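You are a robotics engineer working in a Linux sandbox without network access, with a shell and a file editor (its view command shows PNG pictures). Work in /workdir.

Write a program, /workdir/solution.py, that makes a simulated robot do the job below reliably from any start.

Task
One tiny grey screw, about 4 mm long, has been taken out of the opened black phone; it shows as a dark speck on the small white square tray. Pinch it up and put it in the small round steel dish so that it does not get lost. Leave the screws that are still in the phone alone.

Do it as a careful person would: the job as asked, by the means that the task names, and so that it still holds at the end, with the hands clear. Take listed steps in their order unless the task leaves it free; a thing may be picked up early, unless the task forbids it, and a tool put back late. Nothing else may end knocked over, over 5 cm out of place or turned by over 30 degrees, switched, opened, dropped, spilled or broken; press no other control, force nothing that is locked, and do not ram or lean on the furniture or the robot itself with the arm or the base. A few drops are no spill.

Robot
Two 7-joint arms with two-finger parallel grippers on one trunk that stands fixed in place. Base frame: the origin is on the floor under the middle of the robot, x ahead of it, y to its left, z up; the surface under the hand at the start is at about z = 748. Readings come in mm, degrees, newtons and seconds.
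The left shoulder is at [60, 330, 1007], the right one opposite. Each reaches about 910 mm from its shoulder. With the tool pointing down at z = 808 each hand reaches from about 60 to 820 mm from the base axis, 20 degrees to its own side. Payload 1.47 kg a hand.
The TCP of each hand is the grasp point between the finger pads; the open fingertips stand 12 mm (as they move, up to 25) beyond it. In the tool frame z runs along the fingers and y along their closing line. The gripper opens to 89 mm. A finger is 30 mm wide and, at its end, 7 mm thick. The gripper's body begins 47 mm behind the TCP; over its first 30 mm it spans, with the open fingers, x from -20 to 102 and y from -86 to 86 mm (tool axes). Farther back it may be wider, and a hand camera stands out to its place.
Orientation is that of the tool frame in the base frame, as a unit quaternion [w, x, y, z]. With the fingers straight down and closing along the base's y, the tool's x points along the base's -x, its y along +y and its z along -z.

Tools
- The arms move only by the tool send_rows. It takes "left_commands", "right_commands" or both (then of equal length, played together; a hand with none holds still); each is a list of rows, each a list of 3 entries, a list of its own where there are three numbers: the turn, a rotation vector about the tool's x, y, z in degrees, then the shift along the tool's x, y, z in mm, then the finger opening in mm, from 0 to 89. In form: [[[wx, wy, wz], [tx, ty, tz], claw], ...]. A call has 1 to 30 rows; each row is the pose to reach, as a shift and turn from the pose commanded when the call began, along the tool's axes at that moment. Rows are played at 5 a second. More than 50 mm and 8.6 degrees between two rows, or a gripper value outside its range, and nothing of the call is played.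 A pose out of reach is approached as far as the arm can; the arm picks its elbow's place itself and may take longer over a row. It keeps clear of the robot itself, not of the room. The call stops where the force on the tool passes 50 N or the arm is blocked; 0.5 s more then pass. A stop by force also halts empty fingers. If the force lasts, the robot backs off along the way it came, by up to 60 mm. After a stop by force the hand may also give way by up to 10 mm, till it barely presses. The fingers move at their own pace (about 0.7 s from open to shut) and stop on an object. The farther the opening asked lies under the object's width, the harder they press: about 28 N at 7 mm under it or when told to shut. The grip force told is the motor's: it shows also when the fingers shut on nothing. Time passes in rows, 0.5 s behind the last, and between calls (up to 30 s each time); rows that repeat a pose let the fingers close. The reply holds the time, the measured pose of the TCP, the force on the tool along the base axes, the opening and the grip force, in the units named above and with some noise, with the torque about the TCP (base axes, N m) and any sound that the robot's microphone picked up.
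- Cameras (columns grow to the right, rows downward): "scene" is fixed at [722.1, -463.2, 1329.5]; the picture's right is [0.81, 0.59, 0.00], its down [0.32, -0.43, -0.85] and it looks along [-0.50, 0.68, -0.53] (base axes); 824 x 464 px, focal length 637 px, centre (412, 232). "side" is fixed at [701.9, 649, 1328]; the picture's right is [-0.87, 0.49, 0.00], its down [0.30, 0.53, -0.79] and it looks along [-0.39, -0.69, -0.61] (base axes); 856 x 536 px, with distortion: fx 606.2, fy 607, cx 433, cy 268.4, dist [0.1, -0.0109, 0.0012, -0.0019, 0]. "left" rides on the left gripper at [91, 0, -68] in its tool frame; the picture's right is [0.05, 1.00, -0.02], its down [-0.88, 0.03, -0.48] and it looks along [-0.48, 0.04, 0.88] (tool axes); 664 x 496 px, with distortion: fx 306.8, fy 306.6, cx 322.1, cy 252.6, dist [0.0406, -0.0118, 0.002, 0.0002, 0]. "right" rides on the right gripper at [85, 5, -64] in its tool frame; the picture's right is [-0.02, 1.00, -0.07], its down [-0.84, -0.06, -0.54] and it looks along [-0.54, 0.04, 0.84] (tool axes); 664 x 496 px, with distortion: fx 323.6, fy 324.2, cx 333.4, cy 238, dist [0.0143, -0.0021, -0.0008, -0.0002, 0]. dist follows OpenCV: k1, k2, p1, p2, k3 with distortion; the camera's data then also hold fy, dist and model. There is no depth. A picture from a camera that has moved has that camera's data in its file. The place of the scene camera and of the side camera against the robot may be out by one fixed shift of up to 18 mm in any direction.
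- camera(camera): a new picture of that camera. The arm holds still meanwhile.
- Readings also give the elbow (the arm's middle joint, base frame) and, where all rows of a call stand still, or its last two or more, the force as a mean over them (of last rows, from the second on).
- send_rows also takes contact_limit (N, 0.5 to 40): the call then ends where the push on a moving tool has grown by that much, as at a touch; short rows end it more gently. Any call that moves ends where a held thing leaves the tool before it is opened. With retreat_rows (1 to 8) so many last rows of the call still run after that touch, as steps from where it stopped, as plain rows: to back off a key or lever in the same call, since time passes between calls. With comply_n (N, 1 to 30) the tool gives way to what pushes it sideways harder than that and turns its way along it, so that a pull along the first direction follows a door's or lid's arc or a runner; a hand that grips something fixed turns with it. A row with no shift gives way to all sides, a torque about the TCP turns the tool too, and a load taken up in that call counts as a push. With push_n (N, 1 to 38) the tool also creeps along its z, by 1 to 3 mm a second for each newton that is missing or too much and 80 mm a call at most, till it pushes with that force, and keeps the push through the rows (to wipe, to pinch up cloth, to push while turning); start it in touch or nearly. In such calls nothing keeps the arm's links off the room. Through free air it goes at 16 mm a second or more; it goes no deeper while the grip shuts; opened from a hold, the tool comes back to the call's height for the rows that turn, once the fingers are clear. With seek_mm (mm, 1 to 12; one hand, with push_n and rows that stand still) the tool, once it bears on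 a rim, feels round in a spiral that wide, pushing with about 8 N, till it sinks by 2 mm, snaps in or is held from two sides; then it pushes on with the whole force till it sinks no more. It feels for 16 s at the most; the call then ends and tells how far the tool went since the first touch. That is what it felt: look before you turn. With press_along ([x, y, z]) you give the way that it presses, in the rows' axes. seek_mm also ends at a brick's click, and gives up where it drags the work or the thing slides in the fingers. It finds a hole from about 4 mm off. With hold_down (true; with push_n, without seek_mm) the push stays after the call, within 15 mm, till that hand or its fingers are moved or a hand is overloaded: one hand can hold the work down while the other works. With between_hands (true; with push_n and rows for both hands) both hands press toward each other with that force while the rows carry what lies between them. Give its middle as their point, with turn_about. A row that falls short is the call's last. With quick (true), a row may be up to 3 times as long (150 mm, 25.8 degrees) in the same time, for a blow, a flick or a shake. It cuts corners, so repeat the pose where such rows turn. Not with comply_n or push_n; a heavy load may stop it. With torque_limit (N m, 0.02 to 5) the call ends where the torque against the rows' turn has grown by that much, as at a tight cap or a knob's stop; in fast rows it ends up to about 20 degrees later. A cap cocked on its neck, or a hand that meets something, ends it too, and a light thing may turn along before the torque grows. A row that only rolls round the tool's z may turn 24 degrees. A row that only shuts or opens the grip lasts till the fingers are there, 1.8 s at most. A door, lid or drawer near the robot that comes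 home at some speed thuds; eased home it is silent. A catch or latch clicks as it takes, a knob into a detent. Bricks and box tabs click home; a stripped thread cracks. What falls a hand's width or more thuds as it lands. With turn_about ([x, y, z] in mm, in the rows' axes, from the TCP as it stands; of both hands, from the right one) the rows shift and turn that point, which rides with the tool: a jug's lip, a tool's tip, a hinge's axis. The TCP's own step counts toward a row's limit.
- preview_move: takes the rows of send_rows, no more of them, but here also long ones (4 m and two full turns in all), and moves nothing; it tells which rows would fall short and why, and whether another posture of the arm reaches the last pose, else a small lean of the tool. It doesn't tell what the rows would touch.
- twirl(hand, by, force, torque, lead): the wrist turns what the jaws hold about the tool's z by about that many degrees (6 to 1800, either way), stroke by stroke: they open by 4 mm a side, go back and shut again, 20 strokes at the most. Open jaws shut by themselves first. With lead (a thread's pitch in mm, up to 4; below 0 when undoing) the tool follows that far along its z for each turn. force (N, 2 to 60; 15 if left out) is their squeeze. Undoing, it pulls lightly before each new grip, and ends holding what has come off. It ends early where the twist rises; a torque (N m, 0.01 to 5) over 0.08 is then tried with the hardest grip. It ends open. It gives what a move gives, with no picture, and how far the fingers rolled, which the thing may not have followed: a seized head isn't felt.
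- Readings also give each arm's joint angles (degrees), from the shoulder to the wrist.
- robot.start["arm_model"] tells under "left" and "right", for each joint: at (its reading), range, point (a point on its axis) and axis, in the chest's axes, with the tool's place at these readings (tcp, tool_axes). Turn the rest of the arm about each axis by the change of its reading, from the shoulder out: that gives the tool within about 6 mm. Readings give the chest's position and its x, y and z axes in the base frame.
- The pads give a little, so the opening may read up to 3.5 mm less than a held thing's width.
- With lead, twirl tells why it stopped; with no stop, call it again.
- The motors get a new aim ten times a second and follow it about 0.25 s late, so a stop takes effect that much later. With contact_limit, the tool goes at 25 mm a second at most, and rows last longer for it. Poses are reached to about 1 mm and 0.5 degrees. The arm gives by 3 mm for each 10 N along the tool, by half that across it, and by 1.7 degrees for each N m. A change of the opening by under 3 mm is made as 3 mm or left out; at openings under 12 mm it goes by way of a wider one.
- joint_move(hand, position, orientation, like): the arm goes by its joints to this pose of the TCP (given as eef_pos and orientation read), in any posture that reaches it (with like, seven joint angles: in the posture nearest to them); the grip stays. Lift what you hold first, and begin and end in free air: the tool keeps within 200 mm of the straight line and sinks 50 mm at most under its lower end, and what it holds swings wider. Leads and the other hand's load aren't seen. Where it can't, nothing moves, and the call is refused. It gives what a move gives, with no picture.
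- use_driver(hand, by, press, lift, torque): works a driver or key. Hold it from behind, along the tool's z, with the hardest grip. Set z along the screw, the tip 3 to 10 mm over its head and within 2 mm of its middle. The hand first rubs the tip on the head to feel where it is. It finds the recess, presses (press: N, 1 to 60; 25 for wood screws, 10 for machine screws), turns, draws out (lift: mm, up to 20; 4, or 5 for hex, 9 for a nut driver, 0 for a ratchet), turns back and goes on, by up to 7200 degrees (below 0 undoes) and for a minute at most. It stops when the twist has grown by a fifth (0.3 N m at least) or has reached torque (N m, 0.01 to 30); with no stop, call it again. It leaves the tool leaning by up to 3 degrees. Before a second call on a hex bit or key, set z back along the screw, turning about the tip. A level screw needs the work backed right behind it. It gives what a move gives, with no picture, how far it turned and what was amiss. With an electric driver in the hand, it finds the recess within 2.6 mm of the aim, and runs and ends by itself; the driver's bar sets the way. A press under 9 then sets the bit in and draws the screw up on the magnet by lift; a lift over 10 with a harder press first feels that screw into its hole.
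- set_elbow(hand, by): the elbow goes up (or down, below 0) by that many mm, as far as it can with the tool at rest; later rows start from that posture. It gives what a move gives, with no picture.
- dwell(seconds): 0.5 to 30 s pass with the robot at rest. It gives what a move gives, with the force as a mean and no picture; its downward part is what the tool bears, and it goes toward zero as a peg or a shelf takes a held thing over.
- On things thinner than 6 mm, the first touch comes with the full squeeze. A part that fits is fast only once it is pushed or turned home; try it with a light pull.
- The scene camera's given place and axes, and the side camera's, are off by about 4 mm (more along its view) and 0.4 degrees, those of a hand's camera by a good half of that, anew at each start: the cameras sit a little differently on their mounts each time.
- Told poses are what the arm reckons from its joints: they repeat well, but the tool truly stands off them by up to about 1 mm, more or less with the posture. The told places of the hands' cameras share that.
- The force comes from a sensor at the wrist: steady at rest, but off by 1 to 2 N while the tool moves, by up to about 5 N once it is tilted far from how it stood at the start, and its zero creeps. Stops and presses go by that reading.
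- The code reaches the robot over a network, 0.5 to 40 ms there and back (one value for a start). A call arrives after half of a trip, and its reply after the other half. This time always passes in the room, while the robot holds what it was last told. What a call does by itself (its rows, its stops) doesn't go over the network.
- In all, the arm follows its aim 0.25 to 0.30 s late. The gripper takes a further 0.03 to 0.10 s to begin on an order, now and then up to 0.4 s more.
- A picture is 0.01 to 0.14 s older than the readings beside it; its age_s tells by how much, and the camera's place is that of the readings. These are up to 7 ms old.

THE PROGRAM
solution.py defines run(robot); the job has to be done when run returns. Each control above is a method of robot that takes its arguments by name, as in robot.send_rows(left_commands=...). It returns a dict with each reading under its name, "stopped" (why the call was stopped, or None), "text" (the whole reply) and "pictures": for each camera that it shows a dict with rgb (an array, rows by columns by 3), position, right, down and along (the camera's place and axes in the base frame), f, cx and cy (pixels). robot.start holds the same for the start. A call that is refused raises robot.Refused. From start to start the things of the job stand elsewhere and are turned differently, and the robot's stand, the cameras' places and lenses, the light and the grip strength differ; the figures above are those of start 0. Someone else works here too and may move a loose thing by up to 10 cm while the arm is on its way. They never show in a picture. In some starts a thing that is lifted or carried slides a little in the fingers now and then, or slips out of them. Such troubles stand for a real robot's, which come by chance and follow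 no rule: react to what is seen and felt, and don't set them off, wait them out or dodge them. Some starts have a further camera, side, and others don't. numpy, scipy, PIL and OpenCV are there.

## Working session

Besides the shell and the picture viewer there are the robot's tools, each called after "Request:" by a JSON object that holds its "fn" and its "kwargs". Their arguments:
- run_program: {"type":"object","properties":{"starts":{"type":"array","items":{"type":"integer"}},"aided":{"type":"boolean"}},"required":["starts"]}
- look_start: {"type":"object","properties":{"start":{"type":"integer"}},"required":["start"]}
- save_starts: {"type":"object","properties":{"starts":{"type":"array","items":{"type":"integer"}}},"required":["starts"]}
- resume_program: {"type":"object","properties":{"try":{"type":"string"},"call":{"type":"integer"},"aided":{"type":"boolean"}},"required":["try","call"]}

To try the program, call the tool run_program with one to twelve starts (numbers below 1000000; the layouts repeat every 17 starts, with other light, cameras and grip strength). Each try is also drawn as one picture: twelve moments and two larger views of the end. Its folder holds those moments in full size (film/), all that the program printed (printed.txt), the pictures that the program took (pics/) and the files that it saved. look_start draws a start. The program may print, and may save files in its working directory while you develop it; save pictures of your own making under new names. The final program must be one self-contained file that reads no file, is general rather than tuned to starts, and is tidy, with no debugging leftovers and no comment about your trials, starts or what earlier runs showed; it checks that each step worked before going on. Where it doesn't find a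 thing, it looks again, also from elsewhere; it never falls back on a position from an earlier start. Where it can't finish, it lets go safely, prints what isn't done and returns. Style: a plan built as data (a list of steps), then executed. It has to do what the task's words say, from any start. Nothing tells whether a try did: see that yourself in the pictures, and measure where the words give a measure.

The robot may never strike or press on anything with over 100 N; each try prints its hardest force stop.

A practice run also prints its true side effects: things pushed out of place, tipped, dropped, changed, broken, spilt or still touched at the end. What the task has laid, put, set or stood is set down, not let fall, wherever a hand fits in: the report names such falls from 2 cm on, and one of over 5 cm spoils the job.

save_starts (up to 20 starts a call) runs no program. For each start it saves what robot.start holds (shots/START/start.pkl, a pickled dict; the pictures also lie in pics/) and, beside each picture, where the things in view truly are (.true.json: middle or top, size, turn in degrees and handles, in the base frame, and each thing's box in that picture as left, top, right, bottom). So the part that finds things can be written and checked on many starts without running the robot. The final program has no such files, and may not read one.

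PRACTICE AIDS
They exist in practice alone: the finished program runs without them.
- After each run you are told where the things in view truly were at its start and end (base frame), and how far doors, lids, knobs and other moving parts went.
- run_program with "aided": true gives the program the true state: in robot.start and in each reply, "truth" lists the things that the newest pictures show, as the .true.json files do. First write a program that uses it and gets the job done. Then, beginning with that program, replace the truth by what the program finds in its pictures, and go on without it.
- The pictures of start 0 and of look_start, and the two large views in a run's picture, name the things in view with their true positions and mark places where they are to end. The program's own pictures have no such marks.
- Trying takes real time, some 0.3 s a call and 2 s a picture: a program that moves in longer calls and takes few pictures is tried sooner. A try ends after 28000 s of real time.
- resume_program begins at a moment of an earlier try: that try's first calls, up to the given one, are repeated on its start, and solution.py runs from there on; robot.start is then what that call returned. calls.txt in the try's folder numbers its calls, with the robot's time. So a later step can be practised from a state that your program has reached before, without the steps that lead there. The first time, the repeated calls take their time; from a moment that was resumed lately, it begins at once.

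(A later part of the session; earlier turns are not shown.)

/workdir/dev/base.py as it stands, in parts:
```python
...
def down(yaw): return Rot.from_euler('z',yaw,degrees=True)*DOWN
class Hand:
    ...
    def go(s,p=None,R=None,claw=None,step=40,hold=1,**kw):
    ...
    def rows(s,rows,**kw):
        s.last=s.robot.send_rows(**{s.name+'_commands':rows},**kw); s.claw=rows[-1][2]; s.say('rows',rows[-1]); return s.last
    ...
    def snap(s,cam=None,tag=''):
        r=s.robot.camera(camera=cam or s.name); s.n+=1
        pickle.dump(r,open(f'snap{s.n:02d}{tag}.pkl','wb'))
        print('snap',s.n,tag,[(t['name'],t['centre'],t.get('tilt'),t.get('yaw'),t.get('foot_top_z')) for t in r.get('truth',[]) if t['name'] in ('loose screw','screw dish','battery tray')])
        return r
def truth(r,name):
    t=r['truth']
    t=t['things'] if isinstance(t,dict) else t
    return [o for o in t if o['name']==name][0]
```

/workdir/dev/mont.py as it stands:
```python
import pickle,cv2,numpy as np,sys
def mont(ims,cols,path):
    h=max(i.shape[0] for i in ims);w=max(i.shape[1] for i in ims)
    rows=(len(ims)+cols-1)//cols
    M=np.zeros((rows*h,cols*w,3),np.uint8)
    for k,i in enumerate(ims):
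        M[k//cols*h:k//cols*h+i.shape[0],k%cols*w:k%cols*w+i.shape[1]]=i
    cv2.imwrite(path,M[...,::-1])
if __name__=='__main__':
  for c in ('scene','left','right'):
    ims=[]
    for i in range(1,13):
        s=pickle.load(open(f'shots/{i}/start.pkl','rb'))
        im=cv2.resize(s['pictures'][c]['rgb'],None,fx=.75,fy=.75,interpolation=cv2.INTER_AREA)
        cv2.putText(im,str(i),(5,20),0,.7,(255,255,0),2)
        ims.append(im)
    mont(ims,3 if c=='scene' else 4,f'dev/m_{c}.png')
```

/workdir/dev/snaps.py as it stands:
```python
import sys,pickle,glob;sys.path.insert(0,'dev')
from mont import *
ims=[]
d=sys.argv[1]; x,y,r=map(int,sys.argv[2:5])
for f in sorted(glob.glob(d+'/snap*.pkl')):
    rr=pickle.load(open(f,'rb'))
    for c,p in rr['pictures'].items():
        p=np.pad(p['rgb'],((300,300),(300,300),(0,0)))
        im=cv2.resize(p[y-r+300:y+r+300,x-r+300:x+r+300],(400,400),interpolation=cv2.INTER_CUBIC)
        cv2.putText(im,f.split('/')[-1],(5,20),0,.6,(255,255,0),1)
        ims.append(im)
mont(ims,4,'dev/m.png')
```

```bash
cd /workdir; cat runs/004*/printed.txt | cut -c1-200; python dev/snaps.py runs/004* 315 310 50
```

```text
go [417. 117. 876.] -> t 2.0 [417.1, 117.1, 876.1] F [-0.1, -0.3, -0.3] w 13.6 0.1 
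=== w 2.0
go [462. 117. 801.] -> t 5.1 [462.4, 117.0, 800.9] F [-0.4, 0.0, -0.3] w 13.6 0.1 
snap 1  [('loose screw', [417.0, 117.0, 758.0], 0, 88.0, [756.0, 760.0]), ('screw dish', [534.0, 31.0, 763.0], 0, 71.0, [756.0, 770.0]), ('battery tray', [417.0, 117.0, 756.0], 0, 88.0, [755.0, 758.0]
go [423. 117. 790.] -> t 6.5 [422.4, 117.3, 790.4] F [-0.2, -0.2, 0.0] w 13.6 0.0 
go [423. 117. 774.] -> t 10.5 [423.0, 116.6, 781.3] F [0.0, -0.2, 0.3] w 13.6 0.1 stopped in row 18 (left hand): the force on the tool changed by as muc
snap 2  [('loose screw', [417.0, 117.0, 758.0], 0, 88.0, [756.0, 760.0]), ('screw dish', [534.0, 31.0, 763.0], 0, 71.0, [756.0, 770.0]), ('battery tray', [417.0, 117.0, 756.0], 0, 88.0, [755.0, 758.0]
rows [[0, 0, 0], [0, 0, 0.7], 14] -> t 11.5 [423.1, 116.5, 781.2] F [-0.6, 0.0, 2.4] w 14.0 0.6 
rows [[0, 0, 0], [0, 0, 0], 2.0] -> t 13.8 [423.4, 116.1, 782.2] F [-0.7, -0.8, 5.3] w 0.0 22.1 
snap 3  [('screw dish', [534.0, 31.0, 763.0], 0, 71.0, [756.0, 770.0]), ('battery tray', [418.0, 119.0, 756.0], 0, 88.0, [755.0, 758.0])]
go [423.4 116.1 802.2] -> t 14.6 [423.9, 116.9, 787.2] F [0.1, -0.3, 0.0] w 2.0 0.1 stopped in row 3 (left hand): the held thing left the tool; the comman
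snap 4  [('screw dish', [534.0, 31.0, 763.0], 0, 71.0, [756.0, 770.0]), ('battery tray', [418.0, 119.0, 756.0], 0, 88.0, [755.0, 758.0])]
go [423.4 116.1 882.2] -> t 16.0 [423.2, 116.8, 882.6] F [-0.1, -0.5, -0.2] w 2.0 0.0 
go [423.4 116.1 792.2] -> t 17.3 [423.5, 116.1, 791.8] F [0.0, 0.2, 0.0] w 2.0 0.0 
go [423.4 116.1 777.2] -> t 21.9 [423.6, 115.2, 781.9] F [-0.1, -0.1, 0.1] w 2.0 0.1 stopped in row 20 (left hand): the force on the tool changed by as muc
rows [[0, 0, 0], [0, 0, 0], 14] -> t 23.4 [423.6, 115.2, 781.9] F [-0.2, -0.2, -0.1] w 14.0 0.1 
go [423.4 116.1 802.2] -> t 25.1 [422.7, 116.5, 802.4] F [-0.3, -0.3, -0.1] w 14.0 0.0 
=== w 1.5
go [462. 117. 801.] -> t 27.9 [462.4, 117.2, 800.9] F [0.0, -0.1, -0.2] w 14.0 0.1 
snap 5  [('loose screw', [419.0, 117.0, 757.0], 79, 43.0, [755.0, 759.0]), ('screw dish', [534.0, 31.0, 763.0], 0, 71.0, [756.0, 770.0]), ('battery tray', [418.0, 119.0, 756.0], 0, 88.0, [755.0, 758.0
go [425. 117. 790.] -> t 29.0 [425.1, 116.7, 789.9] F [-0.1, -0.2, 0.0] w 14.0 0.1 
go [425. 117. 774.] -> t 32.9 [424.9, 117.1, 781.3] F [-0.1, -0.1, 0.2] w 14.0 0.0 stopped in row 17 (left hand): the force on the tool changed by as muc
snap 6  [('loose screw', [419.0, 117.0, 757.0], 79, 43.0, [755.0, 759.0]), ('screw dish', [534.0, 31.0, 763.0], 0, 71.0, [756.0, 770.0]), ('battery tray', [418.0, 119.0, 756.0], 0, 88.0, [755.0, 758.0
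rows [[0, 0, 0], [0, 0, 0.7], 14] -> t 33.9 [424.9, 117.0, 781.2] F [-0.7, 0.1, 2.6] w 14.0 0.2 
rows [[0, 0, 0], [0, 0, 0], 1.5] -> t 35.4 [425.5, 117.2, 782.0] F [0.0, -0.3, 3.1] w 0.0 21.9 
snap 7  [('screw dish', [534.0, 31.0, 763.0], 0, 71.0, [756.0, 770.0]), ('battery tray', [419.0, 119.0, 756.0], 0, 88.0, [755.0, 758.0])]
go [425.5 117.2 802. ] -> t 36.3 [424.7, 117.5, 788.7] F [-0.2, 0.1, -0.2] w 0.0 22.2 stopped in row 4 (left hand): the held thing left the tool; the comman
snap 8  [('screw dish', [534.0, 31.0, 763.0], 0, 71.0, [756.0, 770.0]), ('battery tray', [418.0, 119.0, 756.0], 0, 88.0, [755.0, 758.0])]
go [425.5 117.2 882. ] -> t 37.7 [425.5, 117.1, 881.4] F [-0.1, -0.3, -0.4] w 0.0 22.7 
go [425.5 117.2 792. ] -> t 39.0 [425.3, 117.5, 792.3] F [0.0, -0.3, 0.0] w 0.0 22.2 
go [425.5 117.2 777. ] -> t 43.3 [425.2, 117.1, 782.8] F [-0.1, 0.0, 0.3] w 0.0 22.1 stopped in row 19 (left hand): the force on the tool changed by as muc
rows [[0, 0, 0], [0, 0, 0], 14] -> t 44.9 [425.2, 117.1, 782.8] F [-0.1, 0.0, 0.2] w 14.0 0.1 
go [425.5 117.2 802. ] -> t 46.4 [425.7, 117.5, 802.3] F [-0.3, -0.2, -0.3] w 14.0 0.1 
=== w 1.0
go [463. 119. 801.] -> t 49.1 [462.7, 118.9, 800.8] F [-0.1, -0.3, 0.1] w 14.0 0.0 
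snap 9  [('loose screw', [420.0, 119.0, 757.0], 79, 5.0, [755.0, 759.0]), ('screw dish', [534.0, 31.0, 763.0], 0, 71.0, [756.0, 770.0]), ('battery tray', [418.0, 119.0, 756.0], 0, 88.0, [755.0, 758.0]
go [426. 119. 790.] -> t 50.3 [426.3, 118.8, 789.5] F [0.0, 0.1, -0.3] w 14.0 0.1 
go [426. 119. 774.] -> t 54.1 [426.2, 119.1, 781.4] F [-0.2, -0.1, 0.1] w 14.0 0.1 stopped in row 17 (left hand): the force on the tool changed by as muc
snap 10  [('loose screw', [420.0, 119.0, 757.0], 79, 5.0, [755.0, 759.0]), ('screw dish', [534.0, 31.0, 763.0], 0, 71.0, [756.0, 770.0]), ('battery tray', [418.0, 119.0, 756.0], 0, 88.0, [755.0, 758.0
rows [[0, 0, 0], [0, 0, 0.7], 14] -> t 55.1 [426.3, 119.0, 781.3] F [-0.9, 0.3, 2.5] w 14.0 0.5 
rows [[0, 0, 0], [0, 0, 0], 1.0] -> t 56.8 [427.0, 118.8, 782.0] F [0.1, 0.3, 4.3] w 0.0 21.4 
snap 11  [('screw dish', [534.0, 31.0, 763.0], 0, 71.0, [756.0, 770.0]), ('battery tray', [420.0, 103.0, 756.0], 0, 92.0, [755.0, 758.0])]
go [427.  118.8 802. ] -> t 57.9 [426.8, 118.9, 789.6] F [-0.2, -0.1, 0.1] w 0.0 21.4 stopped in row 4 (left hand): the held thing left the tool; the comman
snap 12  [('loose screw', [419.0, 118.0, 757.0], 79, -4.0, [755.0, 759.0]), ('screw dish', [534.0, 31.0, 763.0], 0, 71.0, [756.0, 770.0]), ('battery tray', [418.0, 103.0, 756.0], 0, 92.0, [755.0, 758.
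go [427.  118.8 882. ] -> t 59.2 [426.6, 118.5, 881.7] F [-0.3, -0.2, -0.1] w 0.0 21.5 
go [427.  118.8 792. ] -> t 60.5 [427.7, 118.6, 792.3] F [-0.1, -0.8, 0.1] w 0.0 21.2 
go [427.  118.8 777. ] -> t 64.8 [427.0, 118.5, 782.5] F [-0.1, -0.1, 0.0] w 0.0 21.2 stopped in row 19 (left hand): the force on the tool changed by as muc
rows [[0, 0, 0], [0, 0, 0], 14] -> t 66.3 [427.0, 118.5, 782.5] F [-0.1, 0.0, -0.3] w 14.0 0.0 
go [427.  118.8 802. ] -> t 67.9 [427.0, 118.9, 802.1] F [-0.1, 0.0, -0.2] w 14.0 0.1 
=== w 0
go [463. 119. 801.] -> t 70.6 [462.8, 119.1, 801.1] F [-0.1, -0.2, 0.0] w 14.0 0.0 
snap 13  [('loose screw', [419.0, 118.0, 757.0], 79, -5.0, [755.0, 759.0]), ('screw dish', [534.0, 31.0, 763.0], 0, 71.0, [756.0, 770.0]), ('battery tray', [418.0, 103.0, 756.0], 0, 92.0, [755.0, 758.
go [425. 118. 790.] -> t 71.8 [425.0, 118.8, 789.6] F [-0.2, -0.2, 0.0] w 14.0 0.0 
go [425. 118. 774.] -> t 75.9 [425.5, 117.9, 781.2] F [-0.3, -0.2, 0.0] w 14.0 0.1 stopped in row 18 (left hand): the force on the tool changed by as muc
snap 14  [('loose screw', [420.0, 118.0, 757.0], 79, -5.0, [755.0, 759.0]), ('screw dish', [534.0, 31.0, 763.0], 0, 71.0, [756.0, 770.0]), ('battery tray', [419.0, 103.0, 756.0], 0, 92.0, [755.0, 758.
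rows [[0, 0, 0], [0, 0, 0.7], 14] -> t 76.8 [425.7, 117.8, 781.1] F [-0.6, -0.1, 2.2] w 14.0 0.1 
rows [[0, 0, 0], [0, 0, 0], 0] -> t 78.1 [425.6, 118.5, 782.6] F [-0.1, 0.3, 0.2] w 0.0 22.4 stopped in row 2 (left hand): the force on the tool passed its limit a
snap 15  [('screw dish', [534.0, 31.0, 763.0], 0, 71.0, [756.0, 770.0]), ('battery tray', [418.0, 99.0, 756.0], 0, 90.0, [755.0, 758.0])]
go [425.6 118.5 802.6] -> t 80.2 [425.7, 118.9, 803.1] F [0.1, 0.0, -0.1] w 0.0 22.4 
snap 16  [('loose screw', [428.0, 119.0, 757.0], 80, -171.0, [755.0, 759.0]), ('screw dish', [534.0, 31.0, 763.0], 0, 71.0, [756.0, 770.0]), ('battery tray', [418.0, 99.0, 756.0], 0, 90.0, [755.0, 758
go [425.6 118.5 882.6] -> t 81.4 [426.0, 117.2, 882.7] F [-0.1, -0.2, 0.0] w 0.0 23.0 
go [425.6 118.5 792.6] -> t 82.7 [425.8, 119.1, 792.2] F [-0.2, 0.0, 0.0] w 0.0 22.3 
go [425.6 118.5 777.6] -> t 87.1 [425.3, 119.0, 782.7] F [-0.1, -0.3, 0.3] w 0.0 22.8 stopped in row 19 (left hand): the force on the tool changed by as muc
rows [[0, 0, 0], [0, 0, 0], 14] -> t 88.7 [425.4, 118.9, 783.1] F [0.0, -0.1, 1.5] w 14.0 0.0 
go [425.6 118.5 802.6] -> t 90.2 [425.7, 118.2, 802.0] F [0.0, -0.3, -0.2] w 14.0 0.0 
go [463. 103. 801.] -> t 91.5 [462.9, 102.9, 800.9] F [0.0, -0.3, -0.2] w 14.0 0.0 
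snap 17  [('loose screw', [428.0, 123.0, 758.0], 180, 98.0, [756.0, 760.0]), ('screw dish', [534.0, 31.0, 763.0], 0, 71.0, [756.0, 770.0]), ('battery tray', [418.0, 100.0, 756.0], 0, 90.0, [755.0, 758
go [467. -37. 864.] -> t 2.0 [466.9, -36.4, 864.1] F [0.2, -0.2, 0.0] w 13.7 0.1 
=== w 2.0
go [512. -37. 789.] -> t 5.2 [511.6, -37.0, 788.4] F [0.1, 0.0, 0.0] w 13.7 0.0 
snap 1  [('loose screw', [467.0, -37.0, 745.0], 0, 96.0, [744.0, 747.0]), ('screw dish', [637.0, 114.0, 750.0], 0, -35.0, [744.0, 757.0]), ('battery tray', [467.0, -37.0, 744.0], 0, 96.0, [743.0, 746.
go [473. -37. 778.] -> t 6.4 [473.5, -37.5, 778.5] F [0.1, -0.1, 0.1] w 13.7 0.1 
go [473. -37. 762.] -> t 10.7 [473.5, -37.0, 768.9] F [0.1, 0.1, 0.2] w 14.1 0.1 stopped in row 19 (right hand): the force on the tool changed by as mu
snap 2  [('loose screw', [467.0, -37.0, 745.0], 0, 96.0, [744.0, 747.0]), ('screw dish', [637.0, 114.0, 750.0], 0, -35.0, [744.0, 757.0]), ('battery tray', [467.0, -37.0, 744.0], 0, 96.0, [743.0, 746.
rows [[0, 0, 0], [0, 0, 0.7], 14] -> t 11.7 [473.7, -36.9, 768.8] F [-0.3, 0.0, 2.1] w 13.7 0.0 
rows [[0, 0, 0], [0, 0, 0], 2.0] -> t 13.4 [473.0, -37.6, 768.3] F [0.0, 0.0, 0.0] w 2.5 22.8 
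snap 3  [('screw dish', [637.0, 114.0, 750.0], 0, -35.0, [744.0, 757.0]), ('battery tray', [467.0, -38.0, 744.0], 0, 96.0, [743.0, 746.0])]
go [473.  -37.6 788.3] -> t 15.6 [473.4, -36.9, 787.8] F [0.0, 0.0, -0.1] w 2.5 23.8 
snap 4  [('screw dish', [637.0, 114.0, 750.0], 0, -35.0, [744.0, 757.0]), ('battery tray', [467.0, -38.0, 744.0], 0, 96.0, [743.0, 746.0])]
go [473.  -37.6 868.3] -> t 17.0 [473.1, -38.7, 869.1] F [-0.1, 0.1, 0.0] w 2.5 22.9 
go [473.  -37.6 778.3] -> t 18.4 [472.2, -36.9, 777.8] F [-0.2, 0.1, 0.0] w 2.5 23.1 
go [473.  -37.6 763.3] -> t 22.9 [472.8, -37.2, 768.4] F [-0.2, 0.1, 0.5] w 2.5 23.9 stopped in row 20 (right hand): the force on the tool changed by as mu
rows [[0, 0, 0], [0, 0, 0], 14] -> t 24.4 [472.9, -37.2, 768.9] F [0.2, 0.0, 1.8] w 14.1 0.1 
go [473.  -37.6 788.3] -> t 26.0 [473.0, -37.6, 787.6] F [-0.2, 0.1, -0.1] w 14.1 0.0 
=== w 1.5
go [512. -37. 789.] -> t 28.7 [511.7, -37.2, 789.1] F [-0.2, 0.2, 0.0] w 14.1 0.1 
snap 5  [('loose screw', [467.0, -35.0, 745.0], 0, 99.0, [744.0, 747.0]), ('screw dish', [637.0, 114.0, 750.0], 0, -35.0, [744.0, 757.0]), ('battery tray', [467.0, -36.0, 744.0], 0, 96.0, [743.0, 746.
go [473. -35. 778.] -> t 30.1 [473.3, -35.4, 778.4] F [-0.2, 0.1, 0.0] w 14.1 0.0 
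go [473. -35. 762.] -> t 34.3 [473.0, -34.6, 768.8] F [-0.2, 0.0, 0.5] w 14.1 0.1 stopped in row 18 (right hand): the force on the tool changed by as mu
snap 6  [('loose screw', [467.0, -35.0, 745.0], 0, 99.0, [744.0, 747.0]), ('screw dish', [637.0, 114.0, 750.0], 0, -35.0, [744.0, 757.0]), ('battery tray', [467.0, -36.0, 744.0], 0, 96.0, [743.0, 746.
rows [[0, 0, 0], [0, 0, 0.7], 14] -> t 35.3 [473.2, -34.5, 768.7] F [-0.4, -0.2, 2.4] w 14.1 0.0 
rows [[0, 0, 0], [0, 0, 0], 1.5] -> t 36.8 [473.3, -34.7, 768.4] F [-0.2, 0.0, 0.2] w 2.5 23.4 
snap 7  [('screw dish', [637.0, 114.0, 750.0], 0, -35.0, [744.0, 757.0]), ('battery tray', [467.0, -37.0, 744.0], 0, 96.0, [743.0, 746.0])]
go [473.3 -34.7 788.4] -> t 39.0 [473.2, -35.2, 788.1] F [-0.1, 0.0, 0.0] w 2.5 23.7 
snap 8  [('screw dish', [637.0, 114.0, 750.0], 0, -35.0, [744.0, 757.0]), ('battery tray', [467.0, -37.0, 744.0], 0, 96.0, [743.0, 746.0])]
go [473.3 -34.7 868.4] -> t 40.4 [473.3, -35.2, 868.2] F [-0.2, 0.0, 0.1] w 2.5 23.3 
go [473.3 -34.7 778.4] -> t 41.8 [473.5, -34.1, 778.2] F [-0.1, 0.0, 0.3] w 2.5 23.0 
go [473.3 -34.7 763.4] -> t 46.3 [472.8, -34.6, 768.2] F [0.0, 0.0, 0.4] w 2.5 23.9 stopped in row 20 (right hand): the force on the tool changed by as mu
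rows [[0, 0, 0], [0, 0, 0], 14] -> t 47.9 [472.7, -34.4, 768.9] F [0.2, 0.0, 1.7] w 14.1 0.4 
go [473.3 -34.7 788.4] -> t 49.5 [473.2, -34.8, 787.7] F [0.0, 0.1, 0.1] w 14.1 0.1 
=== w 1.0
go [512. -36. 789.] -> t 52.2 [512.2, -36.0, 788.6] F [0.0, 0.0, 0.1] w 14.1 0.0 
snap 9  [('loose screw', [467.0, -34.0, 745.0], 0, 116.0, [744.0, 747.0]), ('screw dish', [637.0, 114.0, 750.0], 0, -35.0, [744.0, 757.0]), ('battery tray', [467.0, -36.0, 744.0], 0, 96.0, [743.0, 746
go [473. -34. 778.] -> t 53.6 [473.7, -33.9, 778.1] F [0.0, 0.1, 0.3] w 14.1 0.1 
go [473. -34. 762.] -> t 58.0 [472.9, -33.9, 768.8] F [-0.3, 0.1, 0.8] w 14.1 0.0 stopped in row 19 (right hand): the force on the tool changed by as mu
snap 10  [('loose screw', [467.0, -34.0, 745.0], 0, 116.0, [744.0, 747.0]), ('screw dish', [637.0, 114.0, 750.0], 0, -35.0, [744.0, 757.0]), ('battery tray', [467.0, -36.0, 744.0], 0, 96.0, [743.0, 74
rows [[0, 0, 0], [0, 0, 0.7], 14] -> t 59.0 [473.1, -33.8, 768.7] F [-0.3, 0.0, 2.5] w 14.1 0.1 
rows [[0, 0, 0], [0, 0, 0], 1.0] -> t 61.0 [472.9, -34.1, 768.3] F [-0.3, 0.1, 0.1] w 2.5 23.2 
snap 11  [('loose screw', [468.0, -34.0, 745.0], 4, 113.0, [743.0, 747.0]), ('screw dish', [637.0, 114.0, 750.0], 0, -35.0, [744.0, 757.0]), ('battery tray', [468.0, -36.0, 744.0], 0, 96.0, [743.0, 74
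go [472.9 -34.1 788.3] -> t 63.2 [472.6, -33.9, 788.6] F [0.0, -0.2, 0.1] w 2.5 23.1 
snap 12  [('loose screw', [468.0, -34.0, 766.0], 4, 113.0, [764.0, 768.0]), ('screw dish', [637.0, 114.0, 750.0], 0, -35.0, [744.0, 757.0]), ('battery tray', [468.0, -36.0, 744.0], 0, 96.0, [743.0, 74
go [472.9 -34.1 868.3] -> t 64.3 [473.4, -34.9, 867.8] F [-0.2, 0.1, -0.1] w 2.5 23.7 
go [472.9 -34.1 778.3] -> t 65.7 [472.5, -33.6, 778.0] F [-0.1, 0.1, -0.1] w 2.5 23.5 
go [472.9 -34.1 763.3] -> t 70.1 [473.1, -33.5, 768.4] F [-0.2, 0.2, 0.2] w 2.5 23.2 stopped in row 20 (right hand): the force on the tool changed by as mu
rows [[0, 0, 0], [0, 0, 0], 14] -> t 71.7 [473.1, -33.4, 768.9] F [0.0, 0.2, 1.5] w 14.1 0.2 
go [472.9 -34.1 788.3] -> t 73.2 [472.8, -34.5, 788.0] F [0.0, 0.0, 0.1] w 14.1 0.1 
=== w 0
go [512. -36. 789.] -> t 76.0 [511.7, -35.7, 789.0] F [0.0, 0.0, 0.1] w 14.1 0.0 
snap 13  [('loose screw', [469.0, -34.0, 745.0], 0, 113.0, [744.0, 747.0]), ('screw dish', [637.0, 114.0, 750.0], 0, -35.0, [744.0, 757.0]), ('battery tray', [468.0, -36.0, 744.0], 0, 96.0, [743.0, 74
go [475. -34. 778.] -> t 77.2 [475.2, -34.2, 777.6] F [0.1, 0.1, -0.1] w 14.1 0.1 
go [475. -34. 762.] -> t 81.2 [475.6, -34.1, 768.8] F [-0.3, 0.1, 0.2] w 14.1 0.1 stopped in row 17 (right hand): the force on the tool changed by as mu
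snap 14  [('loose screw', [469.0, -34.0, 745.0], 0, 113.0, [744.0, 747.0]), ('screw dish', [637.0, 114.0, 750.0], 0, -35.0, [744.0, 757.0]), ('battery tray', [468.0, -35.0, 744.0], 0, 96.0, [743.0, 74
rows [[0, 0, 0], [0, 0, 0.7], 14] -> t 82.2 [475.8, -34.0, 768.7] F [0.0, 0.2, 2.2] w 14.1 0.1 
rows [[0, 0, 0], [0, 0, 0], 0] -> t 83.9 [475.5, -33.7, 768.3] F [0.2, -0.1, 2.1] w 3.6 24.2 
snap 15  [('screw dish', [637.0, 114.0, 750.0], 0, -35.0, [744.0, 757.0]), ('battery tray', [468.0, -32.0, 744.0], 0, 96.0, [743.0, 746.0])]
go [475.5 -33.7 788.3] -> t 86.1 [475.0, -34.0, 788.1] F [-0.2, 0.1, -0.1] w 3.6 23.9 
snap 16  [('screw dish', [637.0, 114.0, 750.0], 0, -35.0, [744.0, 757.0]), ('battery tray', [468.0, -32.0, 744.0], 0, 96.0, [743.0, 746.0])]
go [475.5 -33.7 868.3] -> t 87.5 [476.3, -33.7, 868.6] F [0.0, 0.2, 0.0] w 3.6 24.4 
go [475.5 -33.7 778.3] -> t 88.8 [474.4, -34.6, 778.3] F [0.0, 0.2, 0.1] w 3.6 23.7 
go [475.5 -33.7 763.3] -> t 93.2 [476.2, -33.9, 768.4] F [0.1, 0.0, 0.4] w 3.6 24.4 stopped in row 19 (right hand): the force on the tool changed by as mu
rows [[0, 0, 0], [0, 0, 0], 14] -> t 94.8 [476.4, -33.8, 768.8] F [0.2, 0.3, 1.2] w 14.1 0.0 
go [475.5 -33.7 788.3] -> t 96.3 [474.8, -33.2, 787.6] F [-0.1, 0.0, 0.0] w 14.1 0.0 
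go [513. -36. 789.] -> t 97.5 [513.0, -36.2, 788.9] F [-0.1, 0.1, 0.0] w 14.1 0.1 
snap 17  [('loose screw', [470.0, -35.0, 745.0], 79, 156.0, [743.0, 747.0]), ('screw dish', [637.0, 114.0, 750.0], 0, -35.0, [744.0, 757.0]), ('battery tray', [468.0, -34.0, 744.0], 0, 96.0, [743.0, 7Traceback (most recent call last):
  File "/workdir/dev/snaps.py", line 4, in <module>
    d=sys.argv[1]; x,y,r=map(int,sys.argv[2:5])
                   ^^^^^
ValueError: invalid literal for int() with base 10: 'runs/004_start4'
```

View /workdir/dev/m.png

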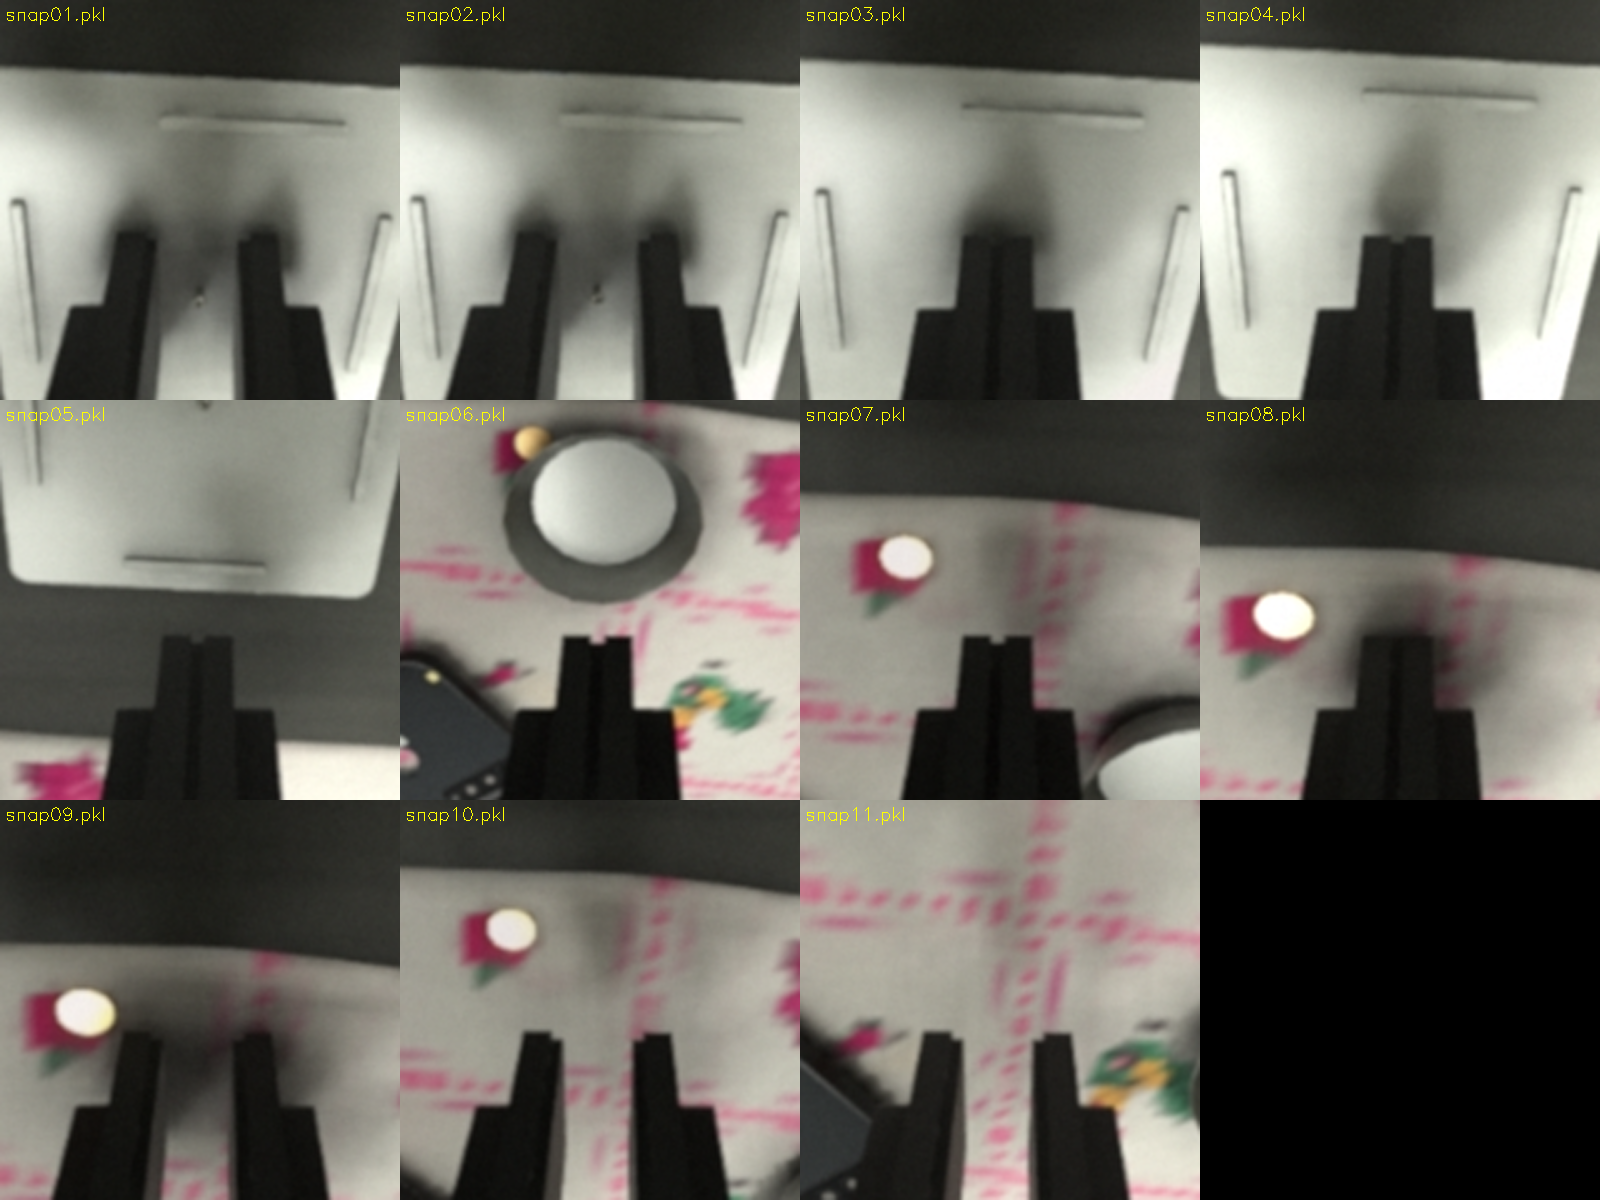

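```bash
cd /workdir; cat > dev/cam.py <<'E'
import numpy as np, cv2, pickle
def load(f): return list(pickle.load(open(f,'rb'))['pictures'].values())[0]
def K(p): return np.array([[p['f'],0,p['cx']],[0,p.get('fy',p['f']),p['cy']],[0,0,1.]]), np.array(p.get('dist',np.zeros(5)),float)
def proj(p,P):
    P=np.atleast_2d(P).astype(float); A=np.array([p['right'],p['down'],p['along']]); c=(P-p['position'])@A.T
    k,d=K(p); return cv2.projectPoints(c,np.zeros(3),np.zeros(3),k,d)[0][:,0]
def crop(p,uv,r,size=400,gamma=1,label=''):
    x,y=np.round(uv).astype(int); im=np.pad(p['rgb'],((400,400),(400,400),(0,0)))
    im=cv2.resize(im[y-r+400:y+r+400,x-r+400:x+r+400],(size,size),interpolation=cv2.INTER_CUBIC)
    im=((im/255.)**gamma*255).astype(np.uint8)
    cv2.putText(im,label,(5,20),0,.6,(255,255,0),1)
    return im
E
python - <<'E'
import sys;sys.path.insert(0,'dev')
from cam import *;from mont import mont
ims=[]
for d,P in (('runs/004_start2',[415,117,758]),('runs/004_start4',[465,-37,745])):
    uv=proj(load(d+'/snap02.pkl'),P)[0]
    for n in (2,3,4,6,10,11,12,16):
        ims.append(crop(load(d+f'/snap{n:02d}.pkl'),uv,30,gamma=.6,label=d[-6:]+' '+str(n)))
mont(ims,4,'dev/m.png')
E
```

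```text
(no output)
```

View /workdir/dev/m.png

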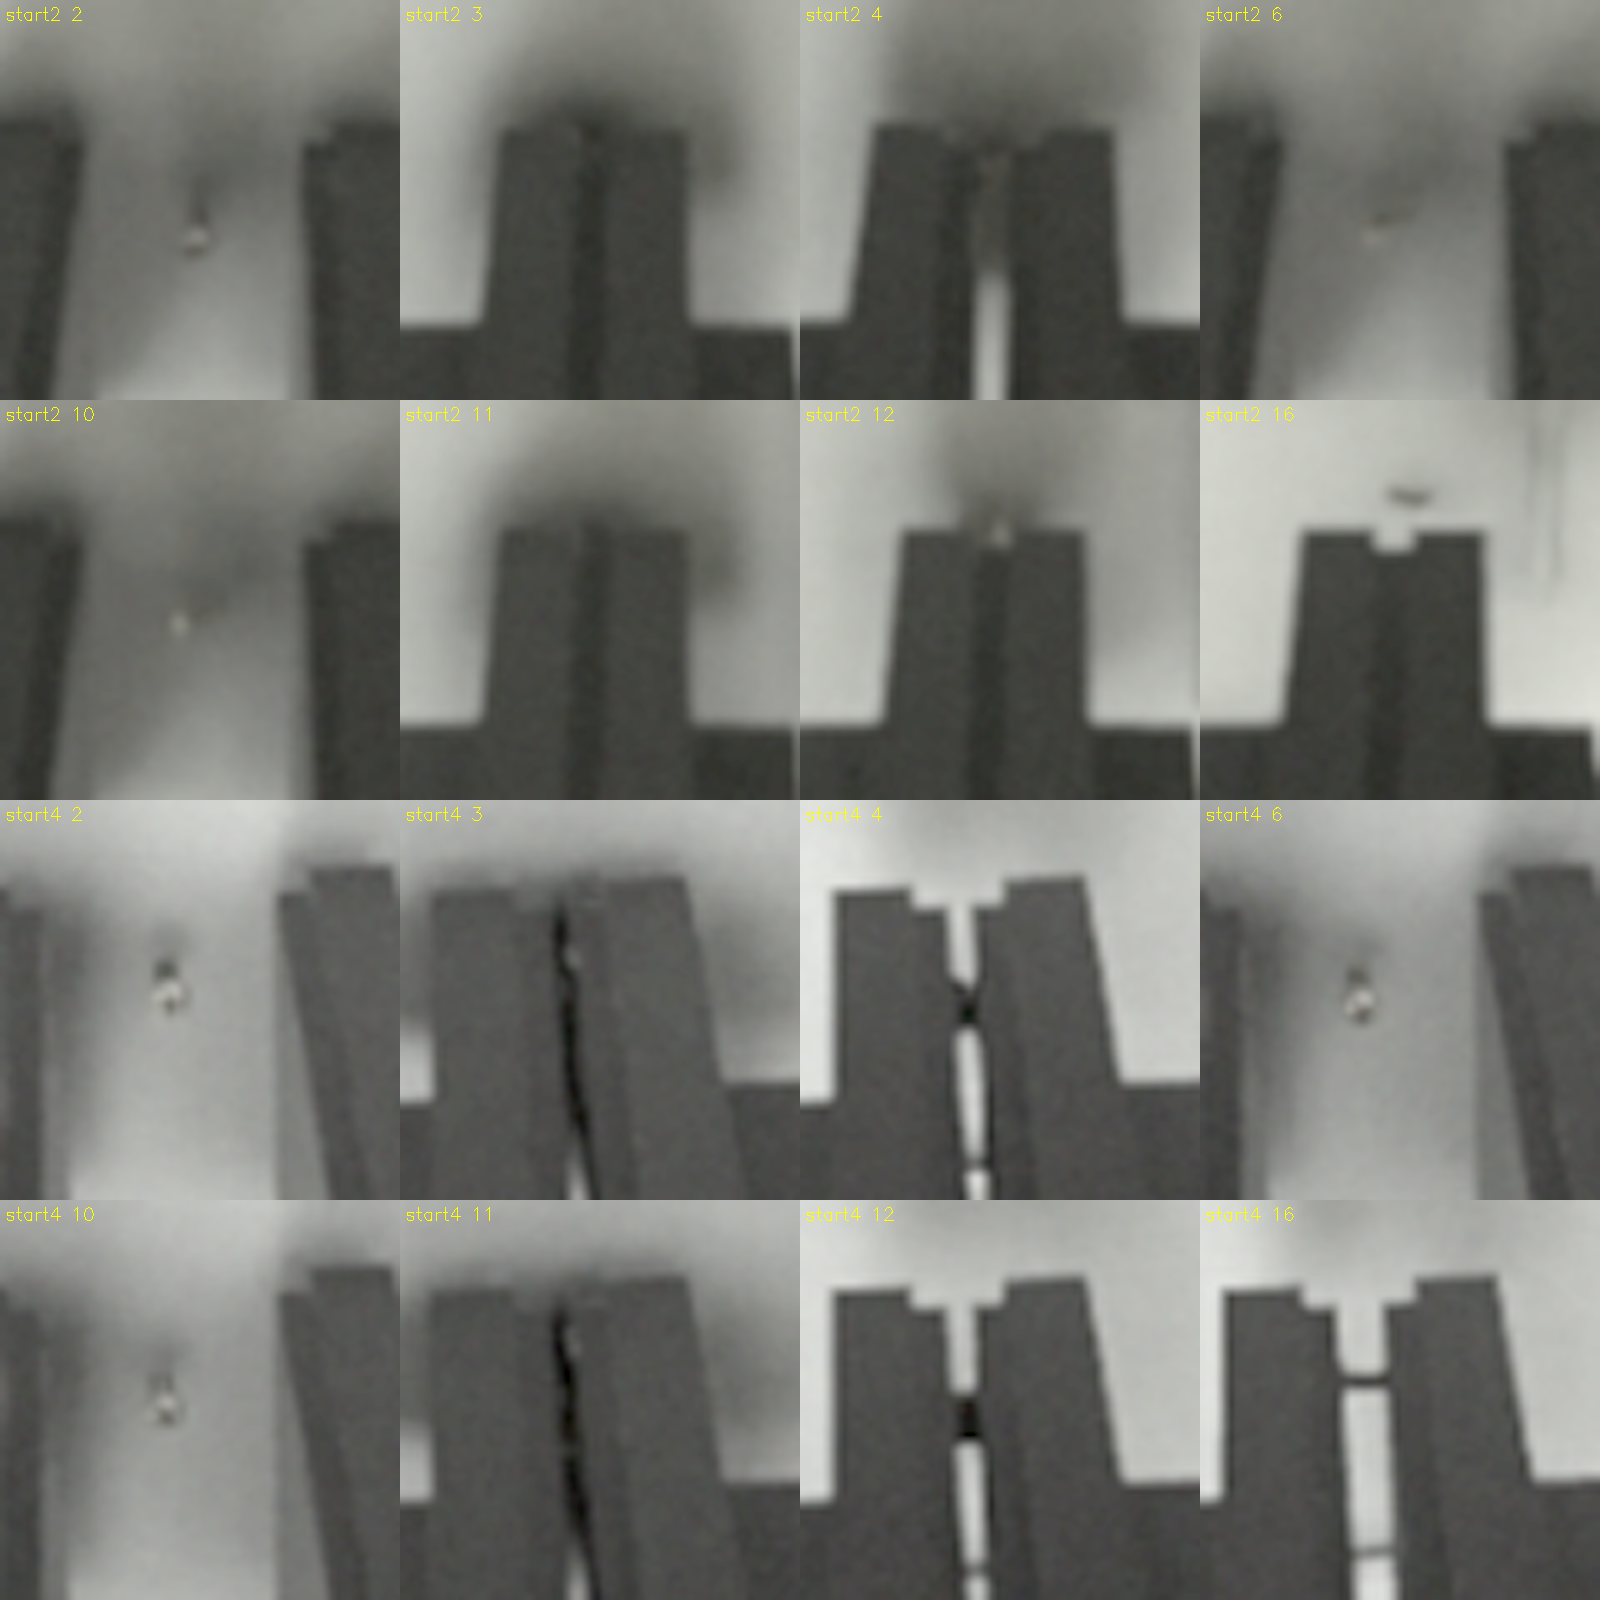

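```bash
cd /workdir; cat dev/base.py - > solution.py <<'E'
def run(robot):
    T=np.array(truth(robot.start,'battery tray')['centre'])
    H={n:Hand(robot,n) for n in ('left','right')}
    park={'left':[400,380,1060],'right':[400,-380,1060]}
    H['left'].go(park['left'])
    for n in ('right','left'):
        h=H[n];w=0
        print('=== ',n)
        h.go(T+[0,0,150],down(0),claw=14)
        h.go(T+[45,0,45],down(0),claw=14,hold=2); r=h.snap()
        try: S=np.array(truth(r,'loose screw')['centre'])
        except IndexError: return
        T=np.array(truth(r,'battery tray')['centre'])
        S[2]=T[2]; S[0]+=6
        h.go(S+[0,0,32],down(0),claw=14,hold=2)
        h.go(S+[0,0,18],down(0),step=0.6,contact_limit=2)
        h.rows([[[0,0,0],[0,0,0],w]]*4)
        p=h.pos
        h.go(p+[0,0,8],step=3); h.snap()
        if h.last[n+'_gripper_width']>1:
            h.go(p+[0,0,-5],step=0.6,contact_limit=2)
        h.rows([[[0,0,0],[0,0,0],14]]*4)
        h.go(p+[0,0,150],step=20)
        h.go(park[n])
    print('\n'*1+' '*2500)
E
```

```text
(no output)
```

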